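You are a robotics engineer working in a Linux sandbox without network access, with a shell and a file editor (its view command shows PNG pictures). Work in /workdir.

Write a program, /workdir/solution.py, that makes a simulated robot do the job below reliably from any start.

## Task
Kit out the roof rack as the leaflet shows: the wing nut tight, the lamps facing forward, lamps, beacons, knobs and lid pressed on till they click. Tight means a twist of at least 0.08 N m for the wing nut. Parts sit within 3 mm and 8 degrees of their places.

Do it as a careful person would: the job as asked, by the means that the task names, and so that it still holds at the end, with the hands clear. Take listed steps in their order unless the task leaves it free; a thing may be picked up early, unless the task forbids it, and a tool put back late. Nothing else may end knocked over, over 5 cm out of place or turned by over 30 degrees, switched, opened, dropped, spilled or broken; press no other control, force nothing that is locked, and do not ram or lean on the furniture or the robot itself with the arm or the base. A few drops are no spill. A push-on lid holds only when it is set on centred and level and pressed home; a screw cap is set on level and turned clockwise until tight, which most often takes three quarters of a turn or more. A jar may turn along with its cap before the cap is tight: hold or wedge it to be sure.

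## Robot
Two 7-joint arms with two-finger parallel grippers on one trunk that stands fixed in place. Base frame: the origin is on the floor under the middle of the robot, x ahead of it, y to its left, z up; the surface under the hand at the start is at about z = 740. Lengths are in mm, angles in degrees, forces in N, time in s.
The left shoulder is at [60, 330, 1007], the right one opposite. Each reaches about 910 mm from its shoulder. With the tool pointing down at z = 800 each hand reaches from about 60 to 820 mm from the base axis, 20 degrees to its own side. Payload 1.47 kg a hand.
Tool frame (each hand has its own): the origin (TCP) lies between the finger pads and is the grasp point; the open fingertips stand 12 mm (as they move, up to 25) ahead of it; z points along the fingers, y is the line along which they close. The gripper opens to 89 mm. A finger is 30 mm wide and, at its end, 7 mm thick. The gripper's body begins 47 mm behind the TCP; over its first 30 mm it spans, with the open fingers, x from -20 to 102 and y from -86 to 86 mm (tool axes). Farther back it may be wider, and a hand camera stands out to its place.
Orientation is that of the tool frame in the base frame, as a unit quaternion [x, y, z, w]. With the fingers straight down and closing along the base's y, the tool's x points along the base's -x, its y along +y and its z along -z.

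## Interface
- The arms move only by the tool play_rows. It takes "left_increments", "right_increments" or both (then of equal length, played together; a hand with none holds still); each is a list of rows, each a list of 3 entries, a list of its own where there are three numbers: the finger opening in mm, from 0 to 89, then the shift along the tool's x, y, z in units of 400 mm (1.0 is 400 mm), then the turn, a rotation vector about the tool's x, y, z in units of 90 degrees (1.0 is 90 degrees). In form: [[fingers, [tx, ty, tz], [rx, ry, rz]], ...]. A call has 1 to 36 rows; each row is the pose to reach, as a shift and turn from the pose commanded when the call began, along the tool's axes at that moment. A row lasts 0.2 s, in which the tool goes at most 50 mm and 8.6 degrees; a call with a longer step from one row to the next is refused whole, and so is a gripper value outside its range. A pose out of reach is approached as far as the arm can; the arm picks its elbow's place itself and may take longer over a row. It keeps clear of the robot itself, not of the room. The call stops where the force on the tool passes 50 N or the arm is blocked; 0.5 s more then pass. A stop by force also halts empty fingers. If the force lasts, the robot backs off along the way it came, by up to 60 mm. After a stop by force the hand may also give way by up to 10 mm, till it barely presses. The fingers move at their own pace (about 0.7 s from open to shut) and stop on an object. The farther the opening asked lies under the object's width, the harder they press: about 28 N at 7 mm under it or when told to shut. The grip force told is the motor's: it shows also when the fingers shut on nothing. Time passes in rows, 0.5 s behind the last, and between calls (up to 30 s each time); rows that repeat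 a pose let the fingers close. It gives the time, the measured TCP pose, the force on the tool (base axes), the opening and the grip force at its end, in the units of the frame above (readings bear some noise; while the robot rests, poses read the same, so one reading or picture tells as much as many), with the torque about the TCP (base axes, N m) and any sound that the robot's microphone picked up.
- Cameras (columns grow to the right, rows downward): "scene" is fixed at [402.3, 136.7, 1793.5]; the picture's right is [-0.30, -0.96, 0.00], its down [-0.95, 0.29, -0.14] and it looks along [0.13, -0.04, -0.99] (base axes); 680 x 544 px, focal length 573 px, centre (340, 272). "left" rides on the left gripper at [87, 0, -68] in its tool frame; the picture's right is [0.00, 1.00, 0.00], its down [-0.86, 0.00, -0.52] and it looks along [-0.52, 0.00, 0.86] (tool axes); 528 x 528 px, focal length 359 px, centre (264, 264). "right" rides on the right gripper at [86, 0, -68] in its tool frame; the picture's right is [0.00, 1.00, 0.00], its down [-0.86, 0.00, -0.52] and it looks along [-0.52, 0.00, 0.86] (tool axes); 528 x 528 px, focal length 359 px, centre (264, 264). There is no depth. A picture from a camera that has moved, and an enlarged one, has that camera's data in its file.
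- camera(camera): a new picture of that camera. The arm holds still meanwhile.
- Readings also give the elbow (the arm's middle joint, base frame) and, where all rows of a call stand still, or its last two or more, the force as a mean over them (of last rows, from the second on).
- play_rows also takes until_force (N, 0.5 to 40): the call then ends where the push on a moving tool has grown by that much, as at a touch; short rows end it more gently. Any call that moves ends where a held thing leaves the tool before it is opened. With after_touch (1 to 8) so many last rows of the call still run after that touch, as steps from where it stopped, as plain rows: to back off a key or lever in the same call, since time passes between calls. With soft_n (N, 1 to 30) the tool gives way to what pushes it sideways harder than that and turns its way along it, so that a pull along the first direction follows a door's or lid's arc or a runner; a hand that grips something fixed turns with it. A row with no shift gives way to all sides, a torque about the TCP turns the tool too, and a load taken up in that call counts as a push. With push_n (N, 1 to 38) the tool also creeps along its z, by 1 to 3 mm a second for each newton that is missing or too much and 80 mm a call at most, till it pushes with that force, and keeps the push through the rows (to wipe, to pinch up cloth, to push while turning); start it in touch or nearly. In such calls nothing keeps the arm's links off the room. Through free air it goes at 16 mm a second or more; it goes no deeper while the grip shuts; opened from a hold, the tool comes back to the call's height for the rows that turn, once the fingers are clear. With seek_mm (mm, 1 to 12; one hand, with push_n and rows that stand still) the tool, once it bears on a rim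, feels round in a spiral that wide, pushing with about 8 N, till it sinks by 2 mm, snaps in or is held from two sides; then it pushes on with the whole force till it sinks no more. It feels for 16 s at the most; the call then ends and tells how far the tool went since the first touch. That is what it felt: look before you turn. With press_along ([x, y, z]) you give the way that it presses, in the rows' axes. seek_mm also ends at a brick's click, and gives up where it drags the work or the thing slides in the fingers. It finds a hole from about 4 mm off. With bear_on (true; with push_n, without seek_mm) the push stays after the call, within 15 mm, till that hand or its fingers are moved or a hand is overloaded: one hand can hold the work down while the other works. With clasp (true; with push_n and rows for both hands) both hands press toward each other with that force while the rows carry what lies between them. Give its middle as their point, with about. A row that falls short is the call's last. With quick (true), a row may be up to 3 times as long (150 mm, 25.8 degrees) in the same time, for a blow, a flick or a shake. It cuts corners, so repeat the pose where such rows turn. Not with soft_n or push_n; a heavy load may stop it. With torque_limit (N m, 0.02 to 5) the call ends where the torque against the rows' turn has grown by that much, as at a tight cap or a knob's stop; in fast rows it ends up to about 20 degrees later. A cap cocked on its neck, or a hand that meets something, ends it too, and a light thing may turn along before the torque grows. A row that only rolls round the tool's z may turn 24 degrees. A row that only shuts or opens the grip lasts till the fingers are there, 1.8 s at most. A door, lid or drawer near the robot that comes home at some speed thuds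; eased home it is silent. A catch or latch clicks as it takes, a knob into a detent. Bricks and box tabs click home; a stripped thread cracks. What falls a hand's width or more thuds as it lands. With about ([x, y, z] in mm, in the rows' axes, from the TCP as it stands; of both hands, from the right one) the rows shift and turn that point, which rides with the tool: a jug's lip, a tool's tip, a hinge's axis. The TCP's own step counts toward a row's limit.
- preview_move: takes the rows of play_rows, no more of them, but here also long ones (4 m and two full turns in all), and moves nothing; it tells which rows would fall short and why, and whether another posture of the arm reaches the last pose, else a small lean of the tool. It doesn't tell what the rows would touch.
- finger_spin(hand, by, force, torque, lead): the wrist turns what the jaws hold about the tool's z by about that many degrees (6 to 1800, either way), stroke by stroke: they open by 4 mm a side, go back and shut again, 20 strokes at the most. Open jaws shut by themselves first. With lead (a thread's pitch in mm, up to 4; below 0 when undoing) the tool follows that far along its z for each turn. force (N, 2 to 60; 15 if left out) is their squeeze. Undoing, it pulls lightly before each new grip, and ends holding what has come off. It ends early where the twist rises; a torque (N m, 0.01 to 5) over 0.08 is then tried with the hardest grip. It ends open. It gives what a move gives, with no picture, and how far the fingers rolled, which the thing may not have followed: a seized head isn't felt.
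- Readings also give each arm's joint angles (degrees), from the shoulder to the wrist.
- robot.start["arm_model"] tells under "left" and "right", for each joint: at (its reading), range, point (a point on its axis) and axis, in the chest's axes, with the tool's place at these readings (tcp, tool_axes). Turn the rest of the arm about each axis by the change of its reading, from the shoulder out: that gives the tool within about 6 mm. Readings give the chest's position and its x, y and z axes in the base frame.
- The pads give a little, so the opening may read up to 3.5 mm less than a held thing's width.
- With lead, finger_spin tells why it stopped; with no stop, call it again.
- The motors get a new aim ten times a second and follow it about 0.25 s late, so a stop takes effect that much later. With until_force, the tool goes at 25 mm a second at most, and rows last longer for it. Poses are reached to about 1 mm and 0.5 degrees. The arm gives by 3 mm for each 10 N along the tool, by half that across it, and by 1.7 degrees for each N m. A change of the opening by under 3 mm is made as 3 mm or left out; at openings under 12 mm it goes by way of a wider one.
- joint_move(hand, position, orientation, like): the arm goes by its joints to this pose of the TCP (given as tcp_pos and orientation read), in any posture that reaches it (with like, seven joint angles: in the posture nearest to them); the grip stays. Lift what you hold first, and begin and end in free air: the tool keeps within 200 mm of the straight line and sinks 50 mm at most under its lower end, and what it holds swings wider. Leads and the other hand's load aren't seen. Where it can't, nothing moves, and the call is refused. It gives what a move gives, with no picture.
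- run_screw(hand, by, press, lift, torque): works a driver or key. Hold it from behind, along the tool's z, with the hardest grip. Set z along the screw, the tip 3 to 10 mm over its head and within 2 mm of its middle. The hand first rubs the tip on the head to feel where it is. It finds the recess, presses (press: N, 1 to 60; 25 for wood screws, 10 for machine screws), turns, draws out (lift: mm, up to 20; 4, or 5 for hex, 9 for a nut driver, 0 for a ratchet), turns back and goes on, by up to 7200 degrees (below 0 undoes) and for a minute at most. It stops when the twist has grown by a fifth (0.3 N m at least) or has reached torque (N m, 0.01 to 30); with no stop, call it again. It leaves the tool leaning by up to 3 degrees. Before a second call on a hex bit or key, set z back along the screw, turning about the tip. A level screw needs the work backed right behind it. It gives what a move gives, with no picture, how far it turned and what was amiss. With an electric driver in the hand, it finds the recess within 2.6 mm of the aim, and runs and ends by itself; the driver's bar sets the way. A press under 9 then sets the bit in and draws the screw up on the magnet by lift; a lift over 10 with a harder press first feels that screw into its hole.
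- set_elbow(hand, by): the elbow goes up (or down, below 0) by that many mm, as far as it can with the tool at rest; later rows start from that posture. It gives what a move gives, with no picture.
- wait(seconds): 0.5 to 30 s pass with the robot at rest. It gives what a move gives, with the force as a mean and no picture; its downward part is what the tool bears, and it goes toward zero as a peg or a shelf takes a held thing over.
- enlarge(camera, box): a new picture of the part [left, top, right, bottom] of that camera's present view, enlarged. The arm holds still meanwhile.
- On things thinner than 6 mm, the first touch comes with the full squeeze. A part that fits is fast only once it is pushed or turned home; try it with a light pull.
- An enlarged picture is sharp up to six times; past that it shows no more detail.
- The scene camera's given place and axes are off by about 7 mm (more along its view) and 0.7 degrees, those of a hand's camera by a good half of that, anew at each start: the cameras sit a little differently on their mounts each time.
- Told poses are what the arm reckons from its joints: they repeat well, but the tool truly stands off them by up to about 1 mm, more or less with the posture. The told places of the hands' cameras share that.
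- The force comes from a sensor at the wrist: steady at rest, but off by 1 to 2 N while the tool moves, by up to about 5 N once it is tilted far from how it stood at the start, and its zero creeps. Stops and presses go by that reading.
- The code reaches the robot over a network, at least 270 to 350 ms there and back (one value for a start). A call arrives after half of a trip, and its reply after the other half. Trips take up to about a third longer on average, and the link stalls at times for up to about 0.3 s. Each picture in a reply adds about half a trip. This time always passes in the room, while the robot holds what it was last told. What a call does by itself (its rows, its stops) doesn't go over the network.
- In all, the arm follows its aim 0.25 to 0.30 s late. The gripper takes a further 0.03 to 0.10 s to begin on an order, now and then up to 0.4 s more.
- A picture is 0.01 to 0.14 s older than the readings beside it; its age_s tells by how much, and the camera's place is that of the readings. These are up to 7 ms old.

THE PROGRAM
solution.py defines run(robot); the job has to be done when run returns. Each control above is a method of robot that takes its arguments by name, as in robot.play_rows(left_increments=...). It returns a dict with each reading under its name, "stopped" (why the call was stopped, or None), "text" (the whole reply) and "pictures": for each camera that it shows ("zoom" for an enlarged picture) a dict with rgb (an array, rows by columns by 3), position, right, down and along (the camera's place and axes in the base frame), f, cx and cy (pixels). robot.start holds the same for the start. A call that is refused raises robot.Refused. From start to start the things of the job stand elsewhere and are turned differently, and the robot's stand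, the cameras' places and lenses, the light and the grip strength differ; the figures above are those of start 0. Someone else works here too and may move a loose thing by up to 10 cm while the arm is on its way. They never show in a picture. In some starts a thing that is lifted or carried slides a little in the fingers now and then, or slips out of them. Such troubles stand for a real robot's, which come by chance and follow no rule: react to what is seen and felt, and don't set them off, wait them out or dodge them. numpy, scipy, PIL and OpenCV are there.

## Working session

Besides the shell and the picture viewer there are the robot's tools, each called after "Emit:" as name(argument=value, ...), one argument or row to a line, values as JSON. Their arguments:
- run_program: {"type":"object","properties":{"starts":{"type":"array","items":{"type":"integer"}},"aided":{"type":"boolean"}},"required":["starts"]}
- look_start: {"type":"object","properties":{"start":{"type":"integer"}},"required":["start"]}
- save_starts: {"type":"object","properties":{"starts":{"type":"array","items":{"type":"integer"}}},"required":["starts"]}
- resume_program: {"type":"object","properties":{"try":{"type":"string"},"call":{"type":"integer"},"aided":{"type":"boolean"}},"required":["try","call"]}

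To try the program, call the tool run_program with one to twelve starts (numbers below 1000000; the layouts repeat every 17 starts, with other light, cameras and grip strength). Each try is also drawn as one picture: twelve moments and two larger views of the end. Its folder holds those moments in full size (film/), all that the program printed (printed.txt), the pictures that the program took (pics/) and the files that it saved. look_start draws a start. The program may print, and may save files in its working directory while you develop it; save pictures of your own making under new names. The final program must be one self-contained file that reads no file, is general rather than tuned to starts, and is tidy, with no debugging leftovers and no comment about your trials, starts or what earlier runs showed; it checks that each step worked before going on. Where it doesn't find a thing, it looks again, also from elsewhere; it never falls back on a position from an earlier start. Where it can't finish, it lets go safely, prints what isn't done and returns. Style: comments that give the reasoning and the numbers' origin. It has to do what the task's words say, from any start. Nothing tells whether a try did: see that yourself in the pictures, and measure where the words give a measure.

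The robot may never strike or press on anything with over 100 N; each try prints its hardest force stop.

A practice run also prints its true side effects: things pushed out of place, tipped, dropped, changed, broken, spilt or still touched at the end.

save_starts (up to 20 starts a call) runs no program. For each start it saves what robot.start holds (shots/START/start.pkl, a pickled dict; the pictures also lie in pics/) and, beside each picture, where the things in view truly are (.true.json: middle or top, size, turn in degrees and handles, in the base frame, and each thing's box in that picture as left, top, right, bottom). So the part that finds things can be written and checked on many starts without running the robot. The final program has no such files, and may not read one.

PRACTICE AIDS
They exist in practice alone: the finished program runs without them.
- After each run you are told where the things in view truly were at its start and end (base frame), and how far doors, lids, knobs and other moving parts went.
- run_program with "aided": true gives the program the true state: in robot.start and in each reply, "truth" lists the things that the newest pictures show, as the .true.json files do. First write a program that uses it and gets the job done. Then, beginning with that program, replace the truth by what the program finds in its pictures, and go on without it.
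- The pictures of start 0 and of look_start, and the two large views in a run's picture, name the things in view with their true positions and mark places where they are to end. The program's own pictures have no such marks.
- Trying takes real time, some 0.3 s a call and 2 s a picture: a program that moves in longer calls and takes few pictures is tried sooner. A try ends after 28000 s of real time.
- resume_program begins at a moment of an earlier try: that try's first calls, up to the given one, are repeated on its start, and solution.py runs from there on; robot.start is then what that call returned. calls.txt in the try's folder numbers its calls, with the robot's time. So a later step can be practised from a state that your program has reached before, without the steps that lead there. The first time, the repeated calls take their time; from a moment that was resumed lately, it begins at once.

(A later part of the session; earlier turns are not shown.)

Emit:
run_program(
  starts=[3,11,4,12],
  aided=true,
)

```text
start 3: the program ran to its end; ended at 1118 s after 488 calls; force stops 0; side effects: none; picture: runs/022_start3/film.png
truly, at the start (base frame, mm): model jerry can middle [612.0, 109.0, 772.0], turned 158.0 degrees; model jerry can middle [397.0, -189.0, 772.0], turned -170.0 degrees; model jerry can middle [468.0, -355.0, 767.0], turned -107.0 degrees; model cooler middle [580.0, -202.0, 762.0], turned -24.0 degrees; model gas bottle middle [709.0, -208.0, 772.0], turned -95.0 degrees; model fire extinguisher middle [478.0, -264.0, 772.0], turned -164.0 degrees; spare wheel middle [654.0, 288.0, 762.0], turned -159.0 degrees; sand ladder middle [497.0, 245.0, 762.0], turned -90.0 degrees; sand ladder middle [497.0, 183.0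, 762.0], turned -90.0 degrees; cooler lid middle [387.0, -298.0, 753.0], turned 70.0 degrees; wing nut middle [729.0, -37.0, 751.0], turned 153.0 degrees; ladder knob middle [747.0, 21.0, 746.0], turned 93.0 degrees; ladder knob middle [522.0, 148.0, 755.0], turned -90.0 degrees; beacon middle [583.0, 167.0, 757.0], turned 87.0 degrees; beacon middle [447.0, 291.0, 748.0], turned -10.0 degrees; spot lamp middle [371.0, 46.0, 748.0], turned 163.0 degrees
truly, at the end (base frame, mm): model jerry can middle [612.0, 109.0, 772.0], turned 158.0 degrees; model jerry can middle [397.0, -189.0, 772.0], turned -170.0 degrees; model jerry can middle [468.0, -355.0, 767.0], turned -107.0 degrees; model cooler middle [580.0, -202.0, 762.0], turned -24.0 degrees; model gas bottle middle [709.0, -208.0, 772.0], turned -95.0 degrees; model fire extinguisher middle [478.0, -264.0, 772.0], turned -164.0 degrees; spare wheel middle [624.0, -5.0, 784.0], turned 169.0 degrees; sand ladder middle [497.0, 245.0, 762.0], turned -90.0 degrees; sand ladder middle [497.0, 183.0, 762.0], turned -90.0 degrees; cooler lid middle [387.0, -298.0, 753.0], turned 70.0 degrees; wing nut middle [624.0, -5.0, 807.0], turned 178.0 degrees; ladder knob middle [746.0, 83.0, 746.0], turned 93.0 degrees; ladder knob middle [522.0, 148.0, 755.0], turned -90.0 degrees; beacon middle [685.0, 33.0, 794.0], turned -107.0 degrees; beacon middle [447.0, 291.0, 748.0], turned -10.0 degrees; spot lamp middle [371.0, 46.0, 748.0], turned 163.0 degrees
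skipped 1 the wing nut would not go in its place

start 11: the program ran to its end; ended at 1031 s after 463 calls; force stops 0; side effects: none; picture: runs/022_start11/film.png
truly, at the start (base frame, mm): model jerry can middle [443.0, -125.0, 772.0], turned 19.0 degrees; model jerry can middle [619.0, -116.0, 772.0], turned 65.0 degrees; model jerry can middle [405.0, -16.0, 772.0], turned 93.0 degrees; model cooler middle [539.0, -261.0, 753.0], turned -173.0 degrees; model gas bottle middle [758.0, 64.0, 754.0], turned 89.0 degrees; model fire extinguisher middle [365.0, -183.0, 748.0], turned -106.0 degrees; spare wheel middle [657.0, 315.0, 764.0], turned -90.0 degrees; sand ladder middle [497.0, 345.0, 762.0], turned -90.0 degrees; sand ladder middle [497.0, 283.0, 762.0], turned -90.0 degrees; cooler lid middle [708.0, -91.0, 755.0], turned -32.0 degrees; wing nut middle [728.0, 167.0, 748.0], turned -65.0 degrees; ladder knob middle [413.0, 183.0, 755.0], turned 18.0 degrees; ladder knob middle [652.0, 218.0, 755.0], turned 126.0 degrees; beacon middle [702.0, 395.0, 748.0], turned 21.0 degrees; beacon middle [808.0, 318.0, 748.0], turned 7.0 degrees; spot lamp middle [508.0, 202.0, 757.0], turned -159.0 degrees
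truly, at the end (base frame, mm): model jerry can middle [443.0, -125.0, 772.0], turned 19.0 degrees; model jerry can middle [619.0, -116.0, 772.0], turned 65.0 degrees; model jerry can middle [405.0, -16.0, 772.0], turned 93.0 degrees; model cooler middle [539.0, -261.0, 753.0], turned -173.0 degrees; model gas bottle middle [758.0, 64.0, 754.0], turned 89.0 degrees; model fire extinguisher middle [365.0, -183.0, 748.0], turned -106.0 degrees; spare wheel middle [622.0, 96.0, 784.0], turned 129.0 degrees; sand ladder middle [497.0, 345.0, 762.0], turned -90.0 degrees; sand ladder middle [497.0, 283.0, 762.0], turned -90.0 degrees; cooler lid middle [708.0, -91.0, 755.0], turned -32.0 degrees; wing nut middle [622.0, 96.0, 807.0], turned 0.0 degrees; ladder knob middle [413.0, 183.0, 755.0], turned 18.0 degrees; ladder knob middle [652.0, 218.0, 755.0], turned 126.0 degrees; beacon middle [683.0, 137.0, 794.0], turned 116.0 degrees; beacon middle [808.0, 318.0, 748.0], turned 7.0 degrees; spot lamp middle [508.0, 202.0, 757.0], turned -159.0 degrees
skipped 1 the wing nut would not go in its place

start 4: the program ran to its end; ended at 1183 s after 512 calls; force stops 0; side effects: none; picture: runs/022_start4/film.png
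truly, at the start (base frame, mm): model jerry can middle [500.0, -205.0, 772.0], turned -153.0 degrees; model jerry can middle [853.0, -76.0, 757.0], turned 157.0 degrees; model jerry can middle [731.0, -147.0, 772.0], turned 78.0 degrees; model cooler middle [482.0, 39.0, 760.0], turned 156.0 degrees; model gas bottle middle [693.0, -304.0, 772.0], turned -166.0 degrees; model fire extinguisher middle [877.0, -286.0, 763.0], turned 62.0 degrees; spare wheel middle [767.0, 284.0, 762.0], turned 16.0 degrees; sand ladder middle [597.0, 245.0, 762.0], turned -90.0 degrees; sand ladder middle [597.0, 183.0, 762.0], turned -90.0 degrees; cooler lid middle [595.0, -272.0, 755.0], turned -157.0 degrees; wing nut middle [829.0, 192.0, 749.0], turned -85.0 degrees; ladder knob middle [525.0, 293.0, 746.0], turned -65.0 degrees; ladder knob middle [744.0, 90.0, 755.0], turned 109.0 degrees; beacon middle [850.0, 19.0, 748.0], turned -100.0 degrees; beacon middle [509.0, -154.0, 757.0], turned -54.0 degrees; spot lamp middle [622.0, -364.0, 748.0], turned 123.0 degrees
truly, at the end (base frame, mm): model jerry can middle [500.0, -205.0, 772.0], turned -153.0 degrees; model jerry can middle [579.0, -27.0, 792.0], turned -91.0 degrees; model jerry can middle [731.0, -147.0, 772.0], turned 78.0 degrees; model cooler middle [479.0, 36.0, 759.0], turned 157.0 degrees; model gas bottle middle [693.0, -304.0, 772.0], turned -166.0 degrees; model fire extinguisher middle [877.0, -286.0, 763.0], turned 62.0 degrees; spare wheel middle [723.0, -4.0, 784.0], turned -105.0 degrees; sand ladder middle [597.0, 245.0, 762.0], turned -90.0 degrees; cooler lid middle [595.0, -272.0, 755.0], turned -157.0 degrees; wing nut middle [723.0, -4.0, 807.0], turned -2.0 degrees; ladder knob middle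 [525.0, 293.0, 746.0], turned -65.0 degrees; ladder knob middle [744.0, 90.0, 755.0], turned 109.0 degrees; beacon middle [850.0, 19.0, 748.0], turned -100.0 degrees; beacon middle [784.0, 35.0, 796.0], turned 80.0 degrees; spot lamp middle [622.0, -364.0, 748.0], turned 123.0 degrees; spot lamp middle [700.0, -199.0, 757.0], turned 86.0 degrees
the wing nut is no longer where it was; trying again
skipped 1 the wing nut would not go in its place
the left arm did not get there: it found no way there; nothing moved; trying again
the beacon slipped out of the fingers; trying again
no hand reaches the top of the beacon; trying again
skipped 6 no hand reaches the top of the beacon

start 12: the program ran to its end; ended at 979 s after 418 calls; force stops 0; side effects: none; picture: runs/022_start12/film.png
truly, at the start (base frame, mm): model jerry can middle [796.0, -2.0, 757.0], turned -162.0 degrees; model jerry can middle [456.0, 140.0, 772.0], turned 22.0 degrees; model jerry can middle [732.0, -266.0, 772.0], turned 160.0 degrees; model cooler middle [434.0, -83.0, 760.0], turned -102.0 degrees; model gas bottle middle [571.0, -196.0, 772.0], turned 121.0 degrees; model fire extinguisher middle [505.0, -167.0, 772.0], turned 158.0 degrees; spare wheel middle [662.0, 334.0, 762.0], turned -82.0 degrees; sand ladder middle [547.0, 295.0, 762.0], turned -90.0 degrees; sand ladder middle [547.0, 233.0, 762.0], turned -90.0 degrees; cooler lid middle [703.0, -185.0, 755.0], turned 3.0 degrees; wing nut middle [709.0, 124.0, 755.0], turned -2.0 degrees; ladder knob middle [529.0, 130.0, 755.0], turned -129.0 degrees; ladder knob middle [771.0, 192.0, 755.0], turned -85.0 degrees; beacon middle [763.0, 289.0, 757.0], turned 100.0 degrees; beacon middle [503.0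, -116.0, 758.0], turned -47.0 degrees; spot lamp middle [576.0, -293.0, 752.0], turned -15.0 degrees
truly, at the end (base frame, mm): model jerry can middle [796.0, -2.0, 757.0], turned -162.0 degrees; model jerry can middle [732.0, -266.0, 772.0], turned 160.0 degrees; model cooler middle [434.0, -83.0, 760.0], turned -102.0 degrees; model gas bottle middle [571.0, -196.0, 772.0], turned 121.0 degrees; model fire extinguisher middle [505.0, -167.0, 772.0], turned 158.0 degrees; spare wheel middle [662.0, 334.0, 762.0], turned -82.0 degrees; sand ladder middle [547.0, 295.0, 762.0], turned -90.0 degrees; sand ladder middle [547.0, 233.0, 762.0], turned -90.0 degrees; cooler lid middle [703.0, -185.0, 755.0], turned 3.0 degrees; wing nut middle [709.0, 124.0, 755.0], turned -2.0 degrees; ladder knob middle [529.0, 130.0, 755.0], turned -129.0 degrees; ladder knob middle [771.0, 192.0, 755.0], turned -85.0 degrees; beacon middle [763.0, 289.0, 757.0], turned 100.0 degrees; beacon middle [503.0, -116.0, 758.0], turned -47.0 degrees; spot lamp middle [486.0, 1.0, 799.0], turned -90.0 degrees; spot lamp middle [486.0, 39.0, 799.0], turned -90.0 degrees
```

```bash
cd /workdir; cat dev/lg.sh; grep -v '   \. ' runs/022_start3/log.txt | cut -c1-200 | sed -n '1,400p' | awk '/=== STEP 1 /,/=== STEP 6/' | grep -v glance | head -90
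```

```text
#!/bin/bash
# lg.sh run lo hi [all]
if [ -z "$4" ]; then awk -F'[# ]' -v a=$2 -v b=$3 '$2>=a && $2<=b' /workdir/runs/$1/log.txt | grep -v '    \. ' | sed 's/ r[0-9]* / /; s/  */ /g; s/\[ /[/g' | cut -c1-${W:-200}
else awk -F'[# ]' -v a=$2 -v b=$3 '$2>=a && $2<=b' /workdir/runs/$1/log.txt | sed 's/ r[0-9]* / /; s/  */ /g; s/\[ /[/g; s/stopped in row/STOP/; s/ (\(left\|right\) hand)//; s/the force on the tool changed by as much as was asked/touch/' | cut -c1-${W:-220}; fi
#69 t180 r342 === STEP 1 wing nut
#75 t192 r359 look wing nut [72, 75] [730.01 -35.71 750.54] tilt 116.0 yaw -27 c0.66 e0.86  ('wing nut', [1.0, 1.3, -0.5], 116, 153.0)
#75 t192 r359 home? wing nut [ 105.52  -40.69  -45.69 -108.98   39.97    3.81]
#75 t192 r364 cornered
#75 t192 r370 free wing nut None 13.74
#88 t240 r431 look wing nut [85, 88] [736.4  -30.14 746.44] tilt 90.2 yaw 158 c0.72 e0.85  ('wing nut', [1.4, 0.9, -0.6], 90, 158.0)
#88 t240 r431 home? wing nut [111.87 -35.24 -53.21 -85.13  29.76  -3.67]
#88 t240 r438 move wing nut right 63.08 15.7 False [744.81 -33.33 768.51  32.05 169.08  -2.5 ] [ 498.13 -175.57  779.41  163.95   43.93  -36.35]
#90 t253 r455 hover wing nut [90] [736.18 -30.43 746.45] tilt 90.1 yaw 159 c0.58 e0.91 [-0.22 -0.29  0.01  0.06  0.03  0.1 ] ('wing nut', [1.2, 0.6, -0.5], 90, 158.0)
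#96 t266 r478   slid? (0.07, 0.36) (0.2, 0.48)
#96 t266 r478 held wing nut [96] [ 499.88 -174.84  786.62] tilt 89.9 yaw 30 c0.20 e0.48 [-2.41 -0.16 -5.   -0.03 -0.23 -0.06] ('wing nut', [-1.1, 4.2, 6.6], 87, 3.0)
#97 t269 r482 set down [0.55 0.1  7.2 ]
#104 t280 r504 look wing nut [102, 104] [ 501.76 -178.19  755.57] tilt 90.0 yaw 6 c0.72 e0.81  ('wing nut', [0.8, -0.2, 0.6], 90, 6.0)
#104 t280 r504 home? wing nut [-122.09 -167.84  -44.11   89.91    4.67    4.67]
#104 t280 r505 move wing nut right 27.24 31.8 False [ 503.48 -194.46  776.36 -131.23  118.12    5.73] [ 651.24  195.82  781.53 -153.48    0.    -94.05]
#106 t284 r511 hover wing nut [106] [ 501.93 -178.42  755.48] tilt 90.0 yaw 6 c0.42 e0.87 [ 0.17 -0.23 -0.09 -0.03 -0.01  0.23] ('wing nut', [0.9, -0.4, 0.5], 90, 6.0)
#112 t296 r533 held wing nut [112] [665.99 195.38 784.56] tilt 22.4 yaw 89 c0.06 e0.89 [-0.54 -0.02  0.52 -0.19 -0.32  0.18] ('wing nut', [1.0, 0.4, -0.4], 23, 89.0)
#114 t301 r542 set down [-0.18  0.   -0.73]
#121 t317 r566 look wing nut [119, 121] [662.14 196.01 756.45] tilt 0.0 yaw 94 c0.07 e0.46  ('wing nut', [2.1, 0.0, -0.6], 0, 89.0)
#130 t336 r596 look wing nut [128, 130] [661.2  195.86 756.63] tilt 0.0 yaw 89 c0.03 e0.89  ('wing nut', [1.2, -0.1, -0.4], 0, 89.0)
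#130 t336 r596 home? wing nut [ 38.66 198.2  -50.89   0.     0.    88.97]
#130 t336 r596 move wing nut left 8.63 14.0 True [ 661.2   195.86  776.95  126.21 -128.34   -0.  ] [ 622.8    -2.38  827.84 -180.     -0.12   -0.  ]
#133 t346 r611 hover wing nut [133] [660.73 196.64 756.63] tilt 0.0 yaw 89 c0.38 e0.92 [-0.46  0.77 -0.   -0.    0.02  0.04] ('wing nut', [0.7, 0.6, -0.4], 0, 89.0)
#139 t357 r632 held wing nut [139] [622.81  -2.03 831.83] tilt 0.6 yaw 180 c0.06 e0.92 [-0.11 -0.02 -0.07  0.04 -0.66  0.  ] ('wing nut', [0.8, 1.0, -0.2], 0, 180.0)
#142 t362 r643 high [-0.12  0.24  9.03 -0.15 -0.2   0.29]
#143 t364 r649 high [0.16 0.16 5.23 0.31 0.03 0.17]
#143 t364 r649 high [0.16 0.16 5.23 0.31 0.03 0.17]
#143 t364 r649 high [0.16 0.16 5.23 0.31 0.03 0.17]
#143 t364 r649 high [0.16 0.16 5.23 0.31 0.03 0.17]
#143 t364 r649 mounted wing nut False
#150 t376 r672 look wing nut [148, 150] [623.28  -2.01 812.82] tilt 0.0 yaw 0 c0.64 e0.87  ('wing nut', [1.3, 1.0, -0.2], 0, -180.0)
#150 t376 r672 home? wing nut [ 0.04  0.36  5.29 -0.    0.    0.35]
#155 t393 r702 stroke 0 -0.02 None
#161 t406 r728 stroke 1 -0.01 None
#167 t419 r752 stroke 2 0.0 None
#173 t431 r776 stroke 3 -0.01 None
#179 t444 r800 stroke 4 -0.01 None
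#185 t457 r825 stroke 5 -0.01 None
#191 t470 r849 stroke 6 -0.01 None
#197 t484 r871 stroke 7 -0.01 None
#203 t498 r893 stroke 8 0.0 None
#209 t511 r918 stroke 9 -0.01 None
#215 t525 r945 stroke 10 -0.02 None
#221 t538 r973 stroke 11 -0.01 None
#226 t547 r990 stroke 12 -0.05 stopped in row 7 (left hand): the torque grew by the amount asked; the commanded pose is now the measured one
#228 t550 r997 twist -0.06
#235 t560 r1014 look wing nut [233, 235] [623.04  -2.11 806.83] tilt 0.0 yaw 0 c0.55 e0.86  ('wing nut', [1.0, 0.9, -0.2], 0, -180.0)
#235 t560 r1014 home? wing nut [ 0.16  0.17 -0.69  0.    0.    0.28]
#240 t574 r1033 stroke 0 -0.13 stopped in row 5 (left hand): the torque grew by the amount asked; the commanded pose is now the measured one
#242 t577 r1039 twist -0.13
#246 t583 r1048 gone knob [748.35  21.87 745.89] -1.0
#249 t588 r1056 look wing nut [247, 249] [623.83  -2.73 807.12] tilt 0.0 yaw -0 c0.55 e0.84  ('wing nut', [0.8, 0.3, 0.1], 0, 180.0)
#249 t588 r1056 home? wing nut [ 0.17  0.31 -0.4  -0.    0.    0.3 ]
#254 t602 r1074 stroke 0 -0.1 stopped in row 5 (left hand): the torque grew by the amount asked; the commanded pose is now the measured one
#256 t605 r1081 twist -0.12
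#260 t610 r1090 gone knob [748.35  21.87 745.89] -0.99
#263 t616 r1097 look wing nut [261, 263] [624.26  -2.74 806.64] tilt 0.0 yaw -0 c0.57 e0.85  ('wing nut', [1.3, 1.3, -0.4], 0, 179.0)
#263 t616 r1097 home? wing nut [-0.07  0.25 -0.89 -0.   -0.    0.34]
#268 t629 r1114 stroke 0 -0.1 stopped in row 5 (left hand): the torque grew by the amount asked; the commanded pose is now the measured one
#270 t632 r1120 twist -0.09
#274 t637 r1129 gone knob [748.35  21.87 745.89] -1.0
#277 t643 r1137 look wing nut [275, 277] [625.07  -3.67 806.79] tilt 0.0 yaw -1 c0.55 e0.85  ('wing nut', [1.1, 1.3, -0.2], 0, 179.0)
#277 t643 r1137 home? wing nut [-0.1   0.37 -0.74  0.    0.    0.38]
#282 t656 r1154 stroke 0 -0.2 stopped in row 5 (left hand): the torque grew by the amount asked; the commanded pose is now the measured one
#284 t659 r1159 twist -0.19
#288 t664 r1166 gone knob [748.35  21.87 745.89] -0.99
#291 t669 r1173 look wing nut [289, 291] [625.21  -3.72 806.91] tilt 0.0 yaw -1 c0.54 e0.85  ('wing nut', [1.2, 1.3, -0.1], 0, 179.0)
#291 t669 r1173 home? wing nut [ 0.11  0.28 -0.61 -0.   -0.    0.35]
#296 t683 r1190 stroke 0 -0.16 stopped in row 5 (left hand): the torque grew by the amount asked; the commanded pose is now the measured one
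#298 t686 r1196 twist -0.16
#302 t691 r1204 gone knob [748.35  21.87 745.89] -1.0
#305 t696 r1212 look wing nut [303, 305] [624.65  -3.62 806.74] tilt 0.0 yaw -2 c0.55 e0.85  ('wing nut', [0.6, 0.4, -0.3], 0, 178.0)
#305 t696 r1212 home? wing nut [-0.03  0.25 -0.79 -0.   -0.    0.31]
#310 t710 r1230 stroke 0 -0.19 stopped in row 5 (left hand): the torque grew by the amount asked; the commanded pose is now the measured one
#312 t713 r1236 twist -0.21
#316 t718 r1244 gone knob [748.35  21.87 745.89] -0.99
#319 t724 r1253 look wing nut [317, 319] [624.96  -3.56 806.99] tilt 0.0 yaw -2 c0.55 e0.85  ('wing nut', [1.0, 0.4, -0.0], 0, 178.0)
#319 t724 r1253 home? wing nut [ 0.12  0.25 -0.53  0.   -0.    0.33]
#324 t738 r1273 stroke 0 -0.2 stopped in row 5 (left hand): the torque grew by the amount asked; the commanded pose is now the measured one
#326 t741 r1280 twist -0.21
#330 t746 r1288 gone knob [748.35  21.87 745.89] -1.0
#333 t752 r1296 look wing nut [331, 333] [624.6   -3.71 806.95] tilt 0.0 yaw -2 c0.55 e0.85  ('wing nut', [0.6, 0.3, -0.0], 0, 178.0)
#333 t752 r1296 home? wing nut [ 0.2   0.16 -0.58 -0.    0.    0.23]
#338 t765 r1315 stroke 0 -0.17 stopped in row 5 (left hand): the torque grew by the amount asked; the commanded pose is now the measured one
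#340 t768 r1321 twist -0.16
#342 t771 r1323 === SKIPPED 1 the wing nut would not go in its place
#342 t771 r1323 === STEP 6 beacon
```

```bash
cd /workdir; W=170 dev/lg.sh 022_start3 342 999 | grep -v -e glance -e gone; W=150 dev/lg.sh 022_start3 342 999 a | grep -B6 -A3 -E 'high|pressed' | grep -v -e glance | cut -c1-170 | head -70
```

```text
#342 t771 === SKIPPED 1 the wing nut would not go in its place
#342 t771 === STEP 6 beacon
#347 t779 look beacon [345, 347] [584. 167.28 756.46] tilt 92.7 yaw 5 c0.97 e0.93 ('beacon', [1.0, 0.3, -0.5], 93, 87.0)
#347 t779 home? beacon [-106.42 117.74 -25.69 -92.71 0.99 -0.94]
#353 t790 look knob [350, 353] [750.01 21.39 745.7 ] tilt 0.0 yaw 11 c-0.06 e0.04 ('ladder knob', [4.0, -61.6, -0.3], 0, 93.0)
#362 t810 look knob [360, 362] [746.42 83.59 745.76] tilt 0.0 yaw -11 c0.99 e0.88 ('ladder knob', [0.4, 0.6, -0.2], 0, 93.0)
#362 t810 move beacon left 26.52 15.5 False [584.88 183.43 776.06 86. -90.81 52.41] [639.73 204.61 779.01 166. 44.48 -30.77]
#364 t819 hover beacon [364] [584.04 167.3 756.47] tilt 92.7 yaw 87 c0.99 e0.90 [0.03 0.01 0.01 0.05 -0. 0. ] ('beacon', [1.0, 0.3, -0.5], 93, 87.0)
#370 t831 held beacon [370] [625.33 196.41 786.48] tilt 9.0 yaw 30 c0.17 e0.85 [-0.21 -0.04 -0.15 -0.01 -0.43 0.01] ('beacon', [0.3, 0.4, -0.5], 10, 31.0)
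#372 t836 set down [-0.05 0.46 0.03]
#379 t847 look beacon [377, 379] [626.52 197.41 759.7 ] tilt 0.0 yaw 28 c0.99 e0.87 ('beacon', [0.5, 0.4, -0.3], 0, 31.0)
#379 t847 home? beacon [-62.57 164.65 -33.98 0. 0. -0.62]
#379 t847 move beacon left 6.64 15.5 True [626.52 197.41 779.78 -177.94 27.15 0. ] [684.1 30.95 813.76 43.96 -174.55 0. ]
#381 t854 hover beacon [381] [626.37 197.74 759.69] tilt 0.1 yaw 163 c0.90 e0.86 [-0.15 0.34 -0. 0. 0.07 -0.02] ('beacon', [0.4, 0.7, -0.3], 0, 31.0)
#387 t867 slid? (0.51, 0.77) (0.52, 0.76)
#387 t867 held beacon [387] [683.79 31.77 811.49] tilt 0.5 yaw 28 c0.51 e0.77 [-0.29 0.09 -0.04 0.15 -0.55 0. ] ('beacon', [0.8, 0.8, -0.5], 1, -103.0)
#390 t872 high [0.07 -0.81 7.92 -0.13 0.04 -0.18]
#391 t874 high [0.31 -1.31 7.92 -0.04 -0.1 -0.18]
#392 t876 high [0.38 -1.36 7.82 -0.24 -0.41 -0.18]
#393 t876 slid? (0.38, 0.76) (0.38, 0.76)
#393 t876 held beacon [393] [686.27 29.96 800.17] tilt 0.6 yaw 28 c0.38 e0.76 [-0.11 -0.05 0.06 0.02 -0.19 0. ] ('beacon', [1.3, 1.0, -0.8], 0, -104.0)
#393 t876 high [0.48 -1.52 7.59 -0.3 -0.55 -0.17]
#394 t894 high [2.15 1.99 -1.27 -0.72 -0.6 0.51]
#395 t896 high [2.64 1.58 -1.96 -1.14 -0.85 0.52]
#395 t896 mounted beacon False
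#403 t911 look beacon [400, 403] [686.1 33.68 795.03] tilt 0.0 yaw 31 c0.99 e0.82 ('beacon', [1.1, 0.7, -1.0], 0, -106.0)
#403 t911 home? beacon [0.88 2.15 1.35 -0. -0. 3.11]
#408 t931 pressed True [-1.18 1.02 -0.85]
#415 t944 look beacon [412, 415] [686.04 33.95 793.82] tilt 0.0 yaw -0 c0.98 e0.81 ('beacon', [1.0, 0.9, -0.2], 0, -107.0)
#415 t944 home? beacon [0.64 2.12 0.15 -0. -0. 2.01]
#415 t944 === STEP 15 lamp
#420 t954 look lamp [418, 420] [715.95 -145.22 756.64] tilt 90.0 yaw -130 c0.96 e0.83 ('spot lamp', [1.0, 0.8, -0.4], 90, 130.0)
#420 t954 home? lamp [271.41 -177.8 -26.03 -102.33 -40.02 -102.33]
#420 t954 move lamp right 35.49 32.0 False [715.95 -145.22 777.3 75.45 163.42 0. ] [499.99 -174.44 777.33 155.88 -90. 0. ]
#423 t980 hover lamp [423] [715.43 -145.88 756.67] tilt 90.0 yaw 139 c0.96 e0.74 [-0.52 -0.66 0.03 -0.01 -0.01 -0.31] ('spot lamp', [0.4, 0.1, -0.3], 90, 130.0)
#429 t994 slid? (0.99, 0.73) (0.99, 0.73)
#429 t994 held lamp [429] [500.14 -176.03 782.48] tilt 89.7 yaw 94 c0.99 e0.73 [0.37 0.14 0.16 -0.05 0.37 0.15] ('spot lamp', [1.1, -0.0, 0.5], 89, -60.0)
#431 t999 set down [-0.22 0.88 0.25]
#438 t1010 look lamp [436, 438] [499.83 -173.49 756.59] tilt 90.0 yaw 177 c0.95 e0.81 ('model cooler', [-80.2, 28.5, -5.4], 0, -24.0)
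#438 t1010 home? lamp [81.79 -195.15 -26.09 25.28 -87.4 25.28]
#438 t1010 move lamp left 18.48 21.5 False [486.57 -181.12 778.62 -151.28 -40.43 -62.66] [624.4 217.79 779.98 100.84 100.84 -41.77]
#441 t1023 hover lamp [441] [500.12 -173.13 756.57] tilt 90.1 yaw 135 c0.99 e0.71 [0.29 0.36 -0.02 -0.21 -0.21 0.92] ('model cooler', [-79.9, 28.9, -5.4], 0, -24.0)
#447 t1036 slid? (0.08, 0.34) (0.11, 0.52)
#447 t1036 held lamp [447] [623.56 198.56 789.67] tilt 3.5 yaw 90 c0.11 e0.52 [3.02 -0.27 0.49 0.22 3.39 -0.28] ('model jerry can', [11.6, 89.6, 17.7], 0, 158.0)
#449 t1042 set down [-0.11 -0.28 0.93]
#456 t1053 look lamp [454, 456] [623.08 191.7 764.7 ] tilt 0.0 yaw 85 c0.99 e0.76 ('model jerry can', [11.1, 82.7, -7.3], 0, 158.0)
#456 t1053 home? lamp [176.86 167.09 -33.97 -0. 0. 87.33]
#456 t1053 move lamp left 3.55 16.0 True [623.08 191.7 788.3 179.83 -7.85 -0. ] [439.59 31.92 822.27 -124.67 129.83 0. ]
#458 t1056 hover lamp [458] [623.22 191.58 764.72] tilt 0.1 yaw 85 c0.95 e0.68 [0.14 -0.12 0.01 -0.06 0.08 -0.03] ('model jerry can', [11.2, 82.6, -7.3], 0, 158.0)
#464 t1068 slid? (0.96, 0.77) (0.96, 0.78)
#464 t1068 held lamp [464] [438.11 32.23 818.15] tilt 0.8 yaw -2 c0.96 e0.77 [0.29 0.13 -0.73 0.17 -0.81 0.08] ('spot lamp', [67.1, -13.8, 70.2], 90, 163.0)
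#467 t1073 high [0.37 -0.12 2.42 0.16 -0.02 -0.12]
#467 t1073 high [0.37 -0.12 2.42 0.16 -0.02 -0.12]
#467 t1073 high [0.37 -0.12 2.42 0.16 -0.02 -0.12]
#467 t1073 high [0.37 -0.12 2.42 0.16 -0.02 -0.12]
#467 t1073 high [0.37 -0.12 2.42 0.16 -0.02 -0.12]
#468 t1075 high [0.53 -0.48 2.12 -0.08 -0.1 -0.28]
#468 t1075 mounted lamp False
#477 t1090 look lamp [473, 477] [440.04 32.57 800.31] tilt 0.0 yaw -3 c0.98 e0.75 ('spot lamp', [69.0, -13.4, 52.3], 90, 163.0)
#477 t1090 home? lamp [0.65 0.14 1.63 -0. 0. -0.3 ]
#482 t1109 pressed True [-2.35 1.63 -1.84]
#488 t1117 look lamp [486, 488] [440.06 32.81 798.88] tilt 0.0 yaw -2 c0.97 e0.79 ('spot lamp', [69.1, -13.2, 50.9], 90, 163.0)
#488 t1117 home? lamp [0.19 -0.05 0.21 0. 0. 0.04]
#386 t867 . l [683.7 31.2 831.6] tilt [-0. 0.1] gap 15.6 20.2 F [0. 0.5 0.2] M [-0.08, 0.01, 0.01] 
#387 t867 slid? (0.51, 0.77) (0.52, 0.76)
#387 t867 held beacon [387] [683.79 31.77 811.49] tilt 0.5 yaw 28 c0.51 e0.77 [-0.29 0.09 -0.04 0.15 -0.55 0. ] ('beacon', [0.8, 0.8, -0.5], 1, -103.0
#389 t870 . l [685. 30. 821.6] tilt [-0.1 0.1] gap 15.6 21.0 F [-0.1 0.5 0. ] M [-0.08, -0.02, 0.01] 
#390 t872 . l [685.5 30.2 820.2] tilt [-0.5 -0.2] gap 15.6 20.3 F [-0.1 0.6 0.6] M [-0.08, -0.02, 0.01] STOP 4: touch 
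#390 t872 high [0.07 -0.81 7.92 -0.13 0.04 -0.18]
#391 t874 . l [685.9 29.8 820.2] tilt [-0.4 -0.1] gap 15.6 20.2 F [-0.6 0.2 5.1] M [-0.07, -0.01, 0.02] 
#391 t874 high [0.31 -1.31 7.92 -0.04 -0.1 -0.18]
#392 t876 . l [685.8 29.8 820.1] tilt [-0.1 -0.1] gap 15.6 20.3 F [-1. 0.9 9.3] M [0.0, 0.01, 0.01] 
#392 t876 high [0.38 -1.36 7.82 -0.24 -0.41 -0.18]
#393 t876 slid? (0.38, 0.76) (0.38, 0.76)
#393 t876 held beacon [393] [686.27 29.96 800.17] tilt 0.6 yaw 28 c0.38 e0.76 [-0.11 -0.05 0.06 0.02 -0.19 0. ] ('beacon', [1.3, 1.0, -0.8], 0, -104.0
#393 t876 high [0.48 -1.52 7.59 -0.3 -0.55 -0.17]
#394 t894 . l [685.5 33.8 811. ] tilt [0.1 -0.6] gap 15.6 19.9 F [0. 0.7 3.1] M [-0.01, 0.0, 0.02] STOP 2: it sank and bears again, or is held from tw
#394 t894 high [2.15 1.99 -1.27 -0.72 -0.6 0.51]
#395 t896 . l [685.9 33.8 810.3] tilt [0.6 -0.8] gap 15.6 19.8 F [-2. 0.9 11.4] M [-0.02, 0.04, 0.02] 
#395 t896 high [2.64 1.58 -1.96 -1.14 -0.85 0.52]
#395 t896 mounted beacon False
#396 t898 . l [685.7 33.8 810.8] tilt [0.6 -0.8] gap 20.9 0.0 F [-0.1 0.3 0. ] M [-0.05, -0.01, 0.01] 
#397 t900 . l [683.9 35. 828.3] tilt [0.1 -0.6] gap 20.9 0.0 F [-0.3 0.4 0. ] M [-0.05, -0.04, 0.02] 
--
#403 t911 home? beacon [0.88 2.15 1.35 -0. -0. 3.11]
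#404 t922 . l [686.7 34. 845. ] tilt [0.1 0. ] gap 0.0 18.1 F [-0.2 0.1 0. ] M [-0.01, -0.01, 0.02] 
#405 t925 . l [686.4 33.9 830.6] tilt [0.1 0. ] gap 0.0 18.8 F [-0.3 0.3 0.7] M [-0.01, 0.01, 0.02] STOP 11: touch 
#406 t927 . l [686.6 33.9 830.2] tilt [0.2 -0.3] gap 0.0 18.8 F [-0.5 0.9 9.4] M [-0.01, 0.01, 0.03] 
#407 t929 . l [686.9 33.8 829.3] tilt [0.5 -0.5] gap 0.0 19.1 F [-2.4 1.7 15.3] M [0.0, 0.08, 0.03] heard: snap
#408 t931 . l [684.9 34.7 829.5] tilt [-0.3 -0.2] gap 0.0 18.8 F [-0.3 0.3 2.5] M [-0.02, 0.0, 0.03] 
#408 t931 pressed True [-1.18 1.02 -0.85]
#409 t933 . l [685.4 33.8 848.6] tilt [-0.1 0.2] gap 0.0 19.0 F [-0.1 0.2 0. ] M [-0.03, -0.01, 0.02] 
#410 t936 . l [661. 36.4 880.9] tilt [13.5 -6.3] gap 88.9 0.1 F [-0.2 0.2 -0.1] M [-0.04, -0.02, 0.02] 
--
#463 t1068 . l [438.1 32.8 840.7] tilt [-0.2 0.1] gap 15.6 21.6 F [-0.1 0.3 0.3] M [-0.04, 0.01, 0.04] 
#464 t1068 slid? (0.96, 0.77) (0.96, 0.78)
#464 t1068 held lamp [464] [438.11 32.23 818.15] tilt 0.8 yaw -2 c0.96 e0.77 [0.29 0.13 -0.73 0.17 -0.81 0.08] ('spot lamp', [67.1, -13.8, 70.2], 90, 
#466 t1071 . l [439.6 33.2 831. ] tilt [0.2 -0.3] gap 15.6 21.1 F [0. 0.3 0.2] M [-0.03, 0.01, 0.04] 
#467 t1073 . l [440.2 33.3 823.5] tilt [-0.2 -0.6] gap 15.6 21.5 F [0. 0.2 1. ] M [-0.03, -0.01, 0.04] STOP 6: touch 
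#467 t1073 high [0.37 -0.12 2.42 0.16 -0.02 -0.12]
#467 t1073 high [0.37 -0.12 2.42 0.16 -0.02 -0.12]
#467 t1073 high [0.37 -0.12 2.42 0.16 -0.02 -0.12]
#467 t1073 high [0.37 -0.12 2.42 0.16 -0.02 -0.12]
#467 t1073 high [0.37 -0.12 2.42 0.16 -0.02 -0.12]
#468 t1075 . l [440.3 33.1 823.2] tilt [-0.1 -0.9] gap 15.6 21.7 F [-1.3 0.8 11.6] M [0.03, 0.04, 0.04] 
#468 t1075 high [0.53 -0.48 2.12 -0.08 -0.1 -0.28]
#468 t1075 mounted lamp False
#469 t1077 . l [440.2 33.1 823.5] tilt [-0.1 -0.9] gap 20.9 0.1 F [-0.2 0.3 0.1] M [-0.03, -0.01, 0.04] 
#470 t1079 . l [439.1 34.6 846.1] tilt [-0.3 -0.6] gap 20.9 0.1 F [-0.1 0.3 0.1] M [-0.04, 0.0, 0.03] 
--
#477 t1090 home? lamp [0.65 0.14 1.63 -0. 0. -0.3 ]
#478 t1100 . l [439.8 32.7 855.1] tilt [0.1 0.4] gap 0.0 19.3 F [0.1 0.2 0.2] M [-0.02, 0.03, 0.04] 
#479 t1102 . l [440. 32.7 839.8] tilt [-0.2 -0.1] gap 0.0 18.9 F [-0.1 0.4 0.8] M [-0.03, 0.02, 0.04] STOP 10: touch 
#480 t1104 . l [440. 32.4 839.5] tilt [0.1 -0.2] gap 0.0 19.2 F [-1.9 1.5 10.3] M [0.02, 0.12, 0.04] 
#481 t1107 . l [439.7 32.6 838.4] tilt [0. 0.] gap 0.0 19.5 F [-0.1 1.1 14. ] M [0.01, 0.08, 0.04] heard: snap
#482 t1109 . l [437.7 34.2 838.8] tilt [-0.6 0.3] gap 0.0 19.2 F [1.1 -1. 2.7] M [-0.06, -0.02, 0.03] 
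#482 t1109 pressed True [-2.35 1.63 -1.84]
#483 t1110 . l [439.9 33.1 859.9] tilt [0.1 -0.2] gap 0.0 19.1 F [-0.2 0.1 0. ] M [-0.02, -0.01, 0.04] 
#484 t1112 . l [413.5 40.9 889.6] tilt [11.5 -9. ] gap 88.5 0.0 F [0. 0.1 0.3] M [-0.01, 0.03, 0.04] 
```

```bash
cd /workdir; W=170 dev/lg.sh 022_start4 60 999 | grep -v -e glance -e gone -e stroke -e twist | awk '!(/wing nut/ && /look|home/ && NR>32)'
```

```text
#61 t170 high [-0.22 0.37 -0.33 0.12 0.05 0.19]
#61 t170 high [-0.22 0.37 -0.33 0.12 0.05 0.19]
#61 t170 high [-0.22 0.37 -0.33 0.12 0.05 0.19]
#61 t170 high [-0.22 0.37 -0.33 0.12 0.05 0.19]
#61 t170 high [-0.22 0.37 -0.33 0.12 0.05 0.19]
#61 t170 mounted wheel False
#69 t184 look wheel [66, 69] [722.33 -3.61 784.54] tilt 0.9 yaw 2 c0.85 e0.54 ('spare wheel', [0.3, -0.6, 0.5], 0, -104.0)
#69 t184 home? wheel [0.14 -0.19 -0.71 0.66 -0.66 1.91]
#69 t184 === STEP 1 wing nut
#74 t194 look wing nut [72, 74] [829.93 191.97 749.26] tilt 69.6 yaw -86 c0.74 e0.81 ('wing nut', [0.9, -0.0, 0.3], 71, -85.0)
#74 t194 home? wing nut [116.09 196.29 -53.63 56.42 -50.75 -75.12]
#74 t194 cornered
#74 t194 free wing nut (20.44, 32.0) None
#76 t204 hover wing nut [76] [830.01 192.09 749.29] tilt 69.6 yaw -86 c0.49 e0.78 [0.09 0.12 0.02 -0.01 -0. 0.28] ('wing nut', [1.0, 0.1, 0.3], 71, -85.0)
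#82 t215 slid? (0.87, 0.64) (0.9, 0.83)
#82 t215 held wing nut [82] [519.67 114.88 778.75] tilt 73.2 yaw 1 c0.90 e0.83 [-2.76 -0.01 2.72 -0.17 3.64 0.18] ('wing nut', [0.7, -1.1, -3.2], 71, 0.0)
#84 t220 set down [0.35 -0.51 -3.88]
#91 t231 look wing nut [89, 91] [519.46 108.05 754.82] tilt 121.4 yaw 1 c0.45 e0.86 ('wing nut', [0.5, 0.0, -0.2], 121, 1.0)
#91 t231 home? wing nut [-203.1 118.25 -41.24 121.42 0.84 1.34]
#91 t231 cornered
#91 t231 free wing nut (11.87, 32.0) None
#93 t244 hover wing nut [93] [519.43 108.02 754.86] tilt 121.4 yaw 1 c-0.03 e0.77 [-0.03 -0.02 0.04 -0.04 0.07 0.01] ('wing nut', [0.4, 0.0, -0.1], 121, 1.0)
#99 t252 held wing nut [99] [519.35 114.75 780.37] tilt 121.2 yaw -1 c-0.44 e0.89 [-0.37 0.14 -0.07 0.18 -0.23 -0.06] ('wing nut', [0.4, -0.2, 0.4], 121, -1.0)
#101 t257 set down [-0.09 0.12 -0.6 ]
#108 t268 look wing nut [106, 108] [519.17 115.53 754.8 ] tilt 121.5 yaw -1 c0.56 e0.82 ('wing nut', [0.2, -0.5, -0.2], 121, -1.0)
#108 t268 home? wing nut [-202.93 125. -41.25 121.45 -1.49 -0.16]
#108 t268 cornered
#108 t268 free wing nut (11.19, 32.0) None
#110 t280 hover wing nut [110] [519.38 115.17 754.85] tilt 121.4 yaw -1 c-0.02 e0.77 [0.2 -0.37 0.05 -0.04 0.01 0.07] ('wing nut', [0.4, -0.8, -0.1], 121, -1.0)
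#116 t289 held wing nut [116] [519.54 114.56 780.15] tilt 120.6 yaw -0 c-0.44 e0.90 [0.08 -0.04 -0.07 0.65 -0.4 -0.81] ('wing nut', [0.5, -0.4, 0.2], 120, 0.0)
#118 t294 set down [-0.18 -0.12 -0.46]
#125 t305 look wing nut [123, 125] [519.71 115.26 755.07] tilt 121.5 yaw -1 c0.56 e0.83 ('wing nut', [0.7, 0.3, 0.1], 121, -1.0)
#125 t305 move wing nut right 53.97 31.8 False [519.39 100.02 776.06 124.9 -126.41 4.3 ] [517.66 115.87 782.01 -37.72 -140.78 -11.89]
#128 t320 hover wing nut [128] none 
#128 t320 TROUBLE the wing nut is no longer where it was
#144 t353 move wing nut left 55.22 31.8 False [577.71 90.63 775.97 162.79 73.4 -4.82] [519.43 115.27 780.29 107.28 107.28 -33.83]
#147 t369 hover wing nut [147] [585.91 100.27 755.23] tilt 121.6 yaw -42 c0.31 e0.82 [0.07 0.42 0.03 -0.04 -0.02 -0.27] ('wing nut', [-0.1, 0.3, 0.2], 121, -42.0)
#153 t380 held wing nut [153] [519.65 114.49 781.98] tilt 89.4 yaw -0 c-0.21 e0.90 [-0.43 -0. -0.26 -0.32 -0.69 0.54] ('wing nut', [0.6, -0.5, -0.0], 89, 0.0)
#155 t385 set down [0.27 0.45 -0.18]
#162 t397 move wing nut right 32.27 31.8 False [519.82 100.59 777.84 -122.06 122.04 10.68] [503.16 124.24 776.56 131.29 -35.18 90.23]
#165 t408 hover wing nut [165] [519.46 115.06 755.87] tilt 90.0 yaw 0 c0.23 e0.86 [-0.36 0.02 -0.03 -0.05 -0.02 0.03] ('wing nut', [0.5, 0.1, 0.9], 90, 0.0)
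#171 t420 held wing nut [171] [519.81 114.55 782.94] tilt 10.5 yaw 59 c-0.03 e0.87 [-0.5 -0.01 0.02 -0.58 0.62 0.81] ('wing nut', [-0.2, -0.5, -0.1], 11, 59.0)
#173 t425 set down [0.05 0.22 -0.37]
#180 t436 move wing nut right 15.64 14.0 True [520.77 120.77 779.68 -149.21 -84.54 -19.64] [727.95 -2.77 830.61 -178.45 -0.12 -23.49]
#182 t439 hover wing nut [182] [517.9 115.73 757.06] tilt 0.0 yaw -121 c0.18 e0.89 [-0.05 -0.33 -0. -0.01 -0.03 -0.08] ('wing nut', [-0.1, -0.3, 0.1], 0, 59.0)
#188 t450 held wing nut [188] [723.3 -3.1 831.27] tilt 0.8 yaw -180 c-0.01 e0.93 [0.01 0. -0.11 0.08 -1.1 0.05] ('wing nut', [0.3, -0.1, 0.3], 0, 0.0)
#191 t455 high [0.15 0.26 5.32 0.06 -0.23 0.14]
#191 t455 high [0.15 0.26 5.32 0.06 -0.23 0.14]
#191 t455 high [0.15 0.26 5.32 0.06 -0.23 0.14]
#191 t455 high [0.15 0.26 5.32 0.06 -0.23 0.14]
#191 t455 high [0.15 0.26 5.32 0.06 -0.23 0.14]
#191 t455 mounted wing nut False
#324 t740 === SKIPPED 1 the wing nut would not go in its place
#324 t740 === STEP 6 beacon
#330 t755 look beacon [327, 330] [850.6 18.96 747.95] tilt 91.8 yaw -15 c0.96 e0.87 ('beacon', [0.6, -0.0, -0.1], 93, -100.0)
#330 t755 home? beacon [68.99 -3.7 -34.85 90.05 -18.08 5.66]
#330 t755 cornered
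#335 t771 look beacon [333, 335] [509.49 -154.24 756.81] tilt 92.1 yaw -65 c0.99 e0.88 ('beacon', [0.5, -0.2, -0.2], 93, -54.0)
#335 t771 home? beacon [-276.38 -189.58 -25.94 69.11 60.92 -5.58]
#335 t771 move beacon left 47.05 15.5 False [505.87 -149.28 780.63 -159.58 81.16 2.9 ] [519.43 121.85 780.73 127.28 -127.28 0. ]
#337 t779 hover beacon [337] [509.55 -154.04 756.79] tilt 92.1 yaw -54 c1.00 e0.89 [0.06 0.2 -0.02 0.03 0.03 -0.1 ] ('beacon', [0.6, -0.0, -0.2], 93, -54.0)
#343 t789 held beacon [343] [518.85 114.38 782.64] tilt 90.2 yaw -153 c0.65 e0.85 [-0.53 0. 0.18 -0. -0.18 0.13] ('beacon', [0.8, 0.4, -0.4], 91, -158.0)
#345 t794 set down [0.15 0.21 -0.65]
#352 t805 look beacon [350, 352] [519.55 114.21 756.47] tilt 92.0 yaw -101 c0.98 e0.85 ('beacon', [0.6, 0.2, -0.5], 93, -90.0)
#352 t805 home? beacon [-267.51 82.05 -26.3 91.94 1.68 1.62]
#352 t805 move beacon right 34.61 15.5 False [519.6 104.42 778.86 -124.01 123.38 7.53] [503.14 124.26 777.68 133.12 -35.67 88.11]
#355 t818 hover beacon [355] [519.4 114.51 756.54] tilt 92.1 yaw -90 c0.62 e0.87 [-0.15 0.31 0.06 0.15 -0. 0.07] ('beacon', [0.4, 0.5, -0.5], 93, -90.0)
#361 t830 held beacon [361] [519.27 115.88 788.14] tilt 18.3 yaw 150 c0.68 e0.84 [0.06 0.13 -0.13 0.02 -0.58 0.29] ('beacon', [0.3, -1.1, -0.9], 19, 152.0)
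#363 t835 set down [0.02 -0.22 -1.01]
#370 t847 look beacon [368, 370] [515.49 117.34 760.24] tilt 0.0 yaw -5 c0.98 e0.87 ('beacon', [0.5, -0.7, 0.2], 0, 151.0)
#370 t847 home? beacon [-271.66 74.16 -33.9 0. 0. -3.58]
#370 t847 move beacon left 14.77 15.5 True [516.38 118.6 783.33 -146.85 -76.09 -32.56] [786.39 35.01 817.24 170.5 -24.93 37.8 ]
#373 t860 hover beacon [373] [515.6 118.17 760.23] tilt 0.1 yaw -125 c0.99 e0.88 [0.11 0.83 -0.02 -0.06 0.04 0.03] ('beacon', [0.6, 0.2, 0.2], 0, 151.0)
#379 t871 TROUBLE the left arm did not get there: it found no way there; nothing moved
#384 t878 TROUBLE the beacon slipped out of the fingers
#396 t902 look beacon [394, 396] [459.95 77.87 747.87] tilt 92.0 yaw 10 c0.89 e0.88 ('beacon', [-0.1, -0.1, -0.1], 93, 66.0)
#396 t902 home? beacon [-330.86 23.38 -34.89 -80.98 43.75 2.51]
#396 t902 move beacon right 52.56 22.0 False [449.79 84.3 769.92 -44.34 -173.91 3.09] [519.43 102.85 779.21 127.28 -127.28 -0. ]
#399 t918 hover beacon [399] [459.94 77.51 747.9 ] tilt 92.0 yaw 62 c0.96 e0.83 [-0. -0.36 0.03 0.01 0. 0.89] ('beacon', [-0.1, -0.5, -0.1], 93, 66.0)
#405 t934 held beacon [405] [519.11 114.67 782.2 ] tilt 90.6 yaw -145 c0.33 e0.84 [0.03 0.05 -0.13 0.21 -0.28 -0.12] ('beacon', [0.1, -0.3, 0.2], 92, -166.0)
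#407 t939 set down [-0.12 -0.38 -0.48]
#414 t951 look beacon [412, 414] [519.31 113.95 757.16] tilt 92.4 yaw 105 c0.96 e0.89 ('beacon', [0.3, -1.0, 0.2], 93, 179.0)
#414 t951 home? beacon [-256.5 71.46 -25.53 0.6 -92.37 0.58]
#414 t951 move beacon right 32.91 15.5 False [507.46 114.13 778.35 1.29 167.62 -0.14] [502.39 124.69 775.48 129.42 -34.68 92.32]
#416 t959 hover beacon [416] [518.95 113.98 757.13] tilt 92.4 yaw 179 c0.60 e0.90 [-0.36 0.03 -0.03 -0. -0.02 -0.01] ('beacon', [-0.1, -1.0, 0.1], 93, 179.0)
#423 t974 held beacon [423] [519.24 115.02 786.84] tilt 9.1 yaw 150 c0.44 e0.85 [0.02 0.09 0.3 0.03 -0.15 0.18] ('beacon', [0.2, -1.0, -0.2], 10, 150.0)
#425 t979 set down [-0.21 0.38 -0.08]
#432 t991 look beacon [430, 432] [516.89 116.84 760.17] tilt 0.0 yaw 8 c0.99 e0.87 ('beacon', [-0.1, -0.2, 0.2], 0, 150.0)
#432 t991 home? beacon [-269.99 73.99 -33.98 0. 0. -5.81]
#432 t991 move beacon left 14.78 15.5 True [517.82 118.06 783.25 -148.62 -73.41 -32.95] [786.15 34.8 817.24 170.51 -24.9 37.8 ]
#435 t1004 hover beacon [435] [517.26 116.9 760.18] tilt 0.1 yaw -127 c0.99 e0.88 [0.37 0.06 0.01 -0.06 0.01 0.03] ('beacon', [0.3, -0.1, 0.2], 0, 150.0)
#441 t1015 slid? (0.08, 0.74) (0.08, 0.74)
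#441 t1015 held beacon [441] [785.17 36.33 811.93] tilt 0.3 yaw 163 c0.08 e0.74 [0.2 0.04 -0.35 0.12 -0.05 0.05] ('beacon', [1.2, -0.7, 0.9], 0, 80.0)
#444 t1020 high [0.09 0.36 1.79 0.07 0.08 0.2 ]
#444 t1020 high [0.09 0.36 1.79 0.07 0.08 0.2 ]
#444 t1020 high [0.09 0.36 1.79 0.07 0.08 0.2 ]
#444 t1020 high [0.09 0.36 1.79 0.07 0.08 0.2 ]
#444 t1020 high [0.09 0.36 1.79 0.07 0.08 0.2 ]
#445 t1022 high [-0.29 0.14 1.58 -0.2 0.4 0.25]
#445 t1022 mounted beacon False
#452 t1035 look beacon [450, 452] [785.17 34.9 795.91] tilt 0.0 yaw 164 c0.99 e0.79 ('beacon', [1.2, -0.1, -0.1], 0, 80.0)
#452 t1035 home? beacon [1.1 0.55 1.76 -0. -0. 0.91]
#452 t1035 TROUBLE no hand reaches the top of the beacon
#453 t1040 === SKIPPED 6 no hand reaches the top of the beacon
#453 t1040 === STEP 13 green can
#458 t1049 look green can [456, 458] [854.06 -76.65 757.77] tilt 90.0 yaw 11 c0.92 e0.71 ('model jerry can', [1.1, -0.7, 0.8], 90, 157.0)
#458 t1049 home? green can [32.96 255.36 -12.38 -52.9 78.27 52.9 ]
#458 t1049 cornered
#458 t1049 free green can (17.29, 48.0) None
#461 t1077 hover green can [461] [853.56 -76.27 757.74] tilt 90.0 yaw -108 c0.98 e0.71 [-0.5 0.38 -0.04 -0.36 0.12 0.53] ('model jerry can', [0.6, -0.3, 0.7], 90, 157.0)
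#467 t1089 held green can [467] [519.78 115.65 791.52] tilt 89.9 yaw 82 c0.94 e0.82 [0.78 -0.04 -0.45 -0.09 0.01 0.27] ('model jerry can', [-0.2, -0.3, 1.5], 90, 96.0)
#469 t1094 set down [-0.66 -0.03 0.97]
#476 t1105 look green can [474, 476] [518.79 114.61 766.58] tilt 90.0 yaw 114 c0.89 e0.77 ('model jerry can', [-0.2, -0.4, 0.6], 90, -149.0)
#476 t1105 home? green can [-127.48 -83.95 -3.56 -91.88 51.27 91.88]
#476 t1105 move green can left 14.5 17.0 False [524.8 118.09 784.42 161.11 43.24 -43.17] [528.35 130.3 779.45 61.82 -107.07 35.69]
#479 t1119 hover green can [479] [518.37 114.22 766.7 ] tilt 89.8 yaw 47 c0.81 e0.70 [-0.42 -0.39 0.12 0.14 -0.14 -0.07] ('model jerry can', [-0.6, -0.8, 0.7], 90, -149.0
#485 t1132 slid? (0.77, 0.64) (0.82, 0.63)
#485 t1132 held green can [485] [519.65 114.77 796.94] tilt 0.7 yaw -120 c0.77 e0.64 [-0.31 -0.12 0.47 -0.11 -0.74 -0.03] ('model jerry can', [0.6, -1.2, -0.1], 0, -119.0
#487 t1138 set down [0.13 0.02 -0.7 ]
#494 t1150 look green can [492, 494] [519.56 115.21 772.25] tilt 0.0 yaw -120 c0.75 e0.72 ('model jerry can', [0.6, -0.8, 0.2], 0, -120.0)
#494 t1150 home? green can [-140.39 -63.54 -21.25 -0. 0. -28.57]
#494 t1150 move green can left 4.88 17.0 True [519.56 115.21 787.5 -156.14 -89.55 0. ] [578.75 -27.07 808.75 -129.23 -125.3 -0. ]
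#496 t1155 hover green can [496] [519.35 115.01 772.25] tilt 0.3 yaw -120 c0.97 e0.68 [-0.21 -0.2 0.01 0.2 -0.21 0.12] ('model jerry can', [0.3, -1.0, 0.3], 0, -120.0)
#502 t1166 slid? (0.77, 0.67) (0.77, 0.67)
#502 t1166 held green can [502] [578.07 -28.39 812.16] tilt 1.3 yaw -93 c0.77 e0.67 [-0.22 0. 0.09 -0.31 1.34 0.23] ('model jerry can', [0.1, -1.4, -0.8], 1, -92.0)
#505 t1172 high [0.69 0.46 -0.46 0.16 0.2 0.25]
#505 t1172 high [0.69 0.46 -0.46 0.16 0.2 0.25]
#505 t1172 high [0.69 0.46 -0.46 0.16 0.2 0.25]
#505 t1172 high [0.69 0.46 -0.46 0.16 0.2 0.25]
#505 t1172 high [0.69 0.46 -0.46 0.16 0.2 0.25]
#505 t1172 mounted green can False
#512 t1183 look green can [510, 512] [579.42 -27.62 792.32] tilt 1.5 yaw -91 c0.93 e0.66 ('model jerry can', [0.4, -0.6, 0.3], 0, -91.0)
#512 t1183 home? green can [0.81 1.05 -1.17 1.14 -1.03 0.39]
```

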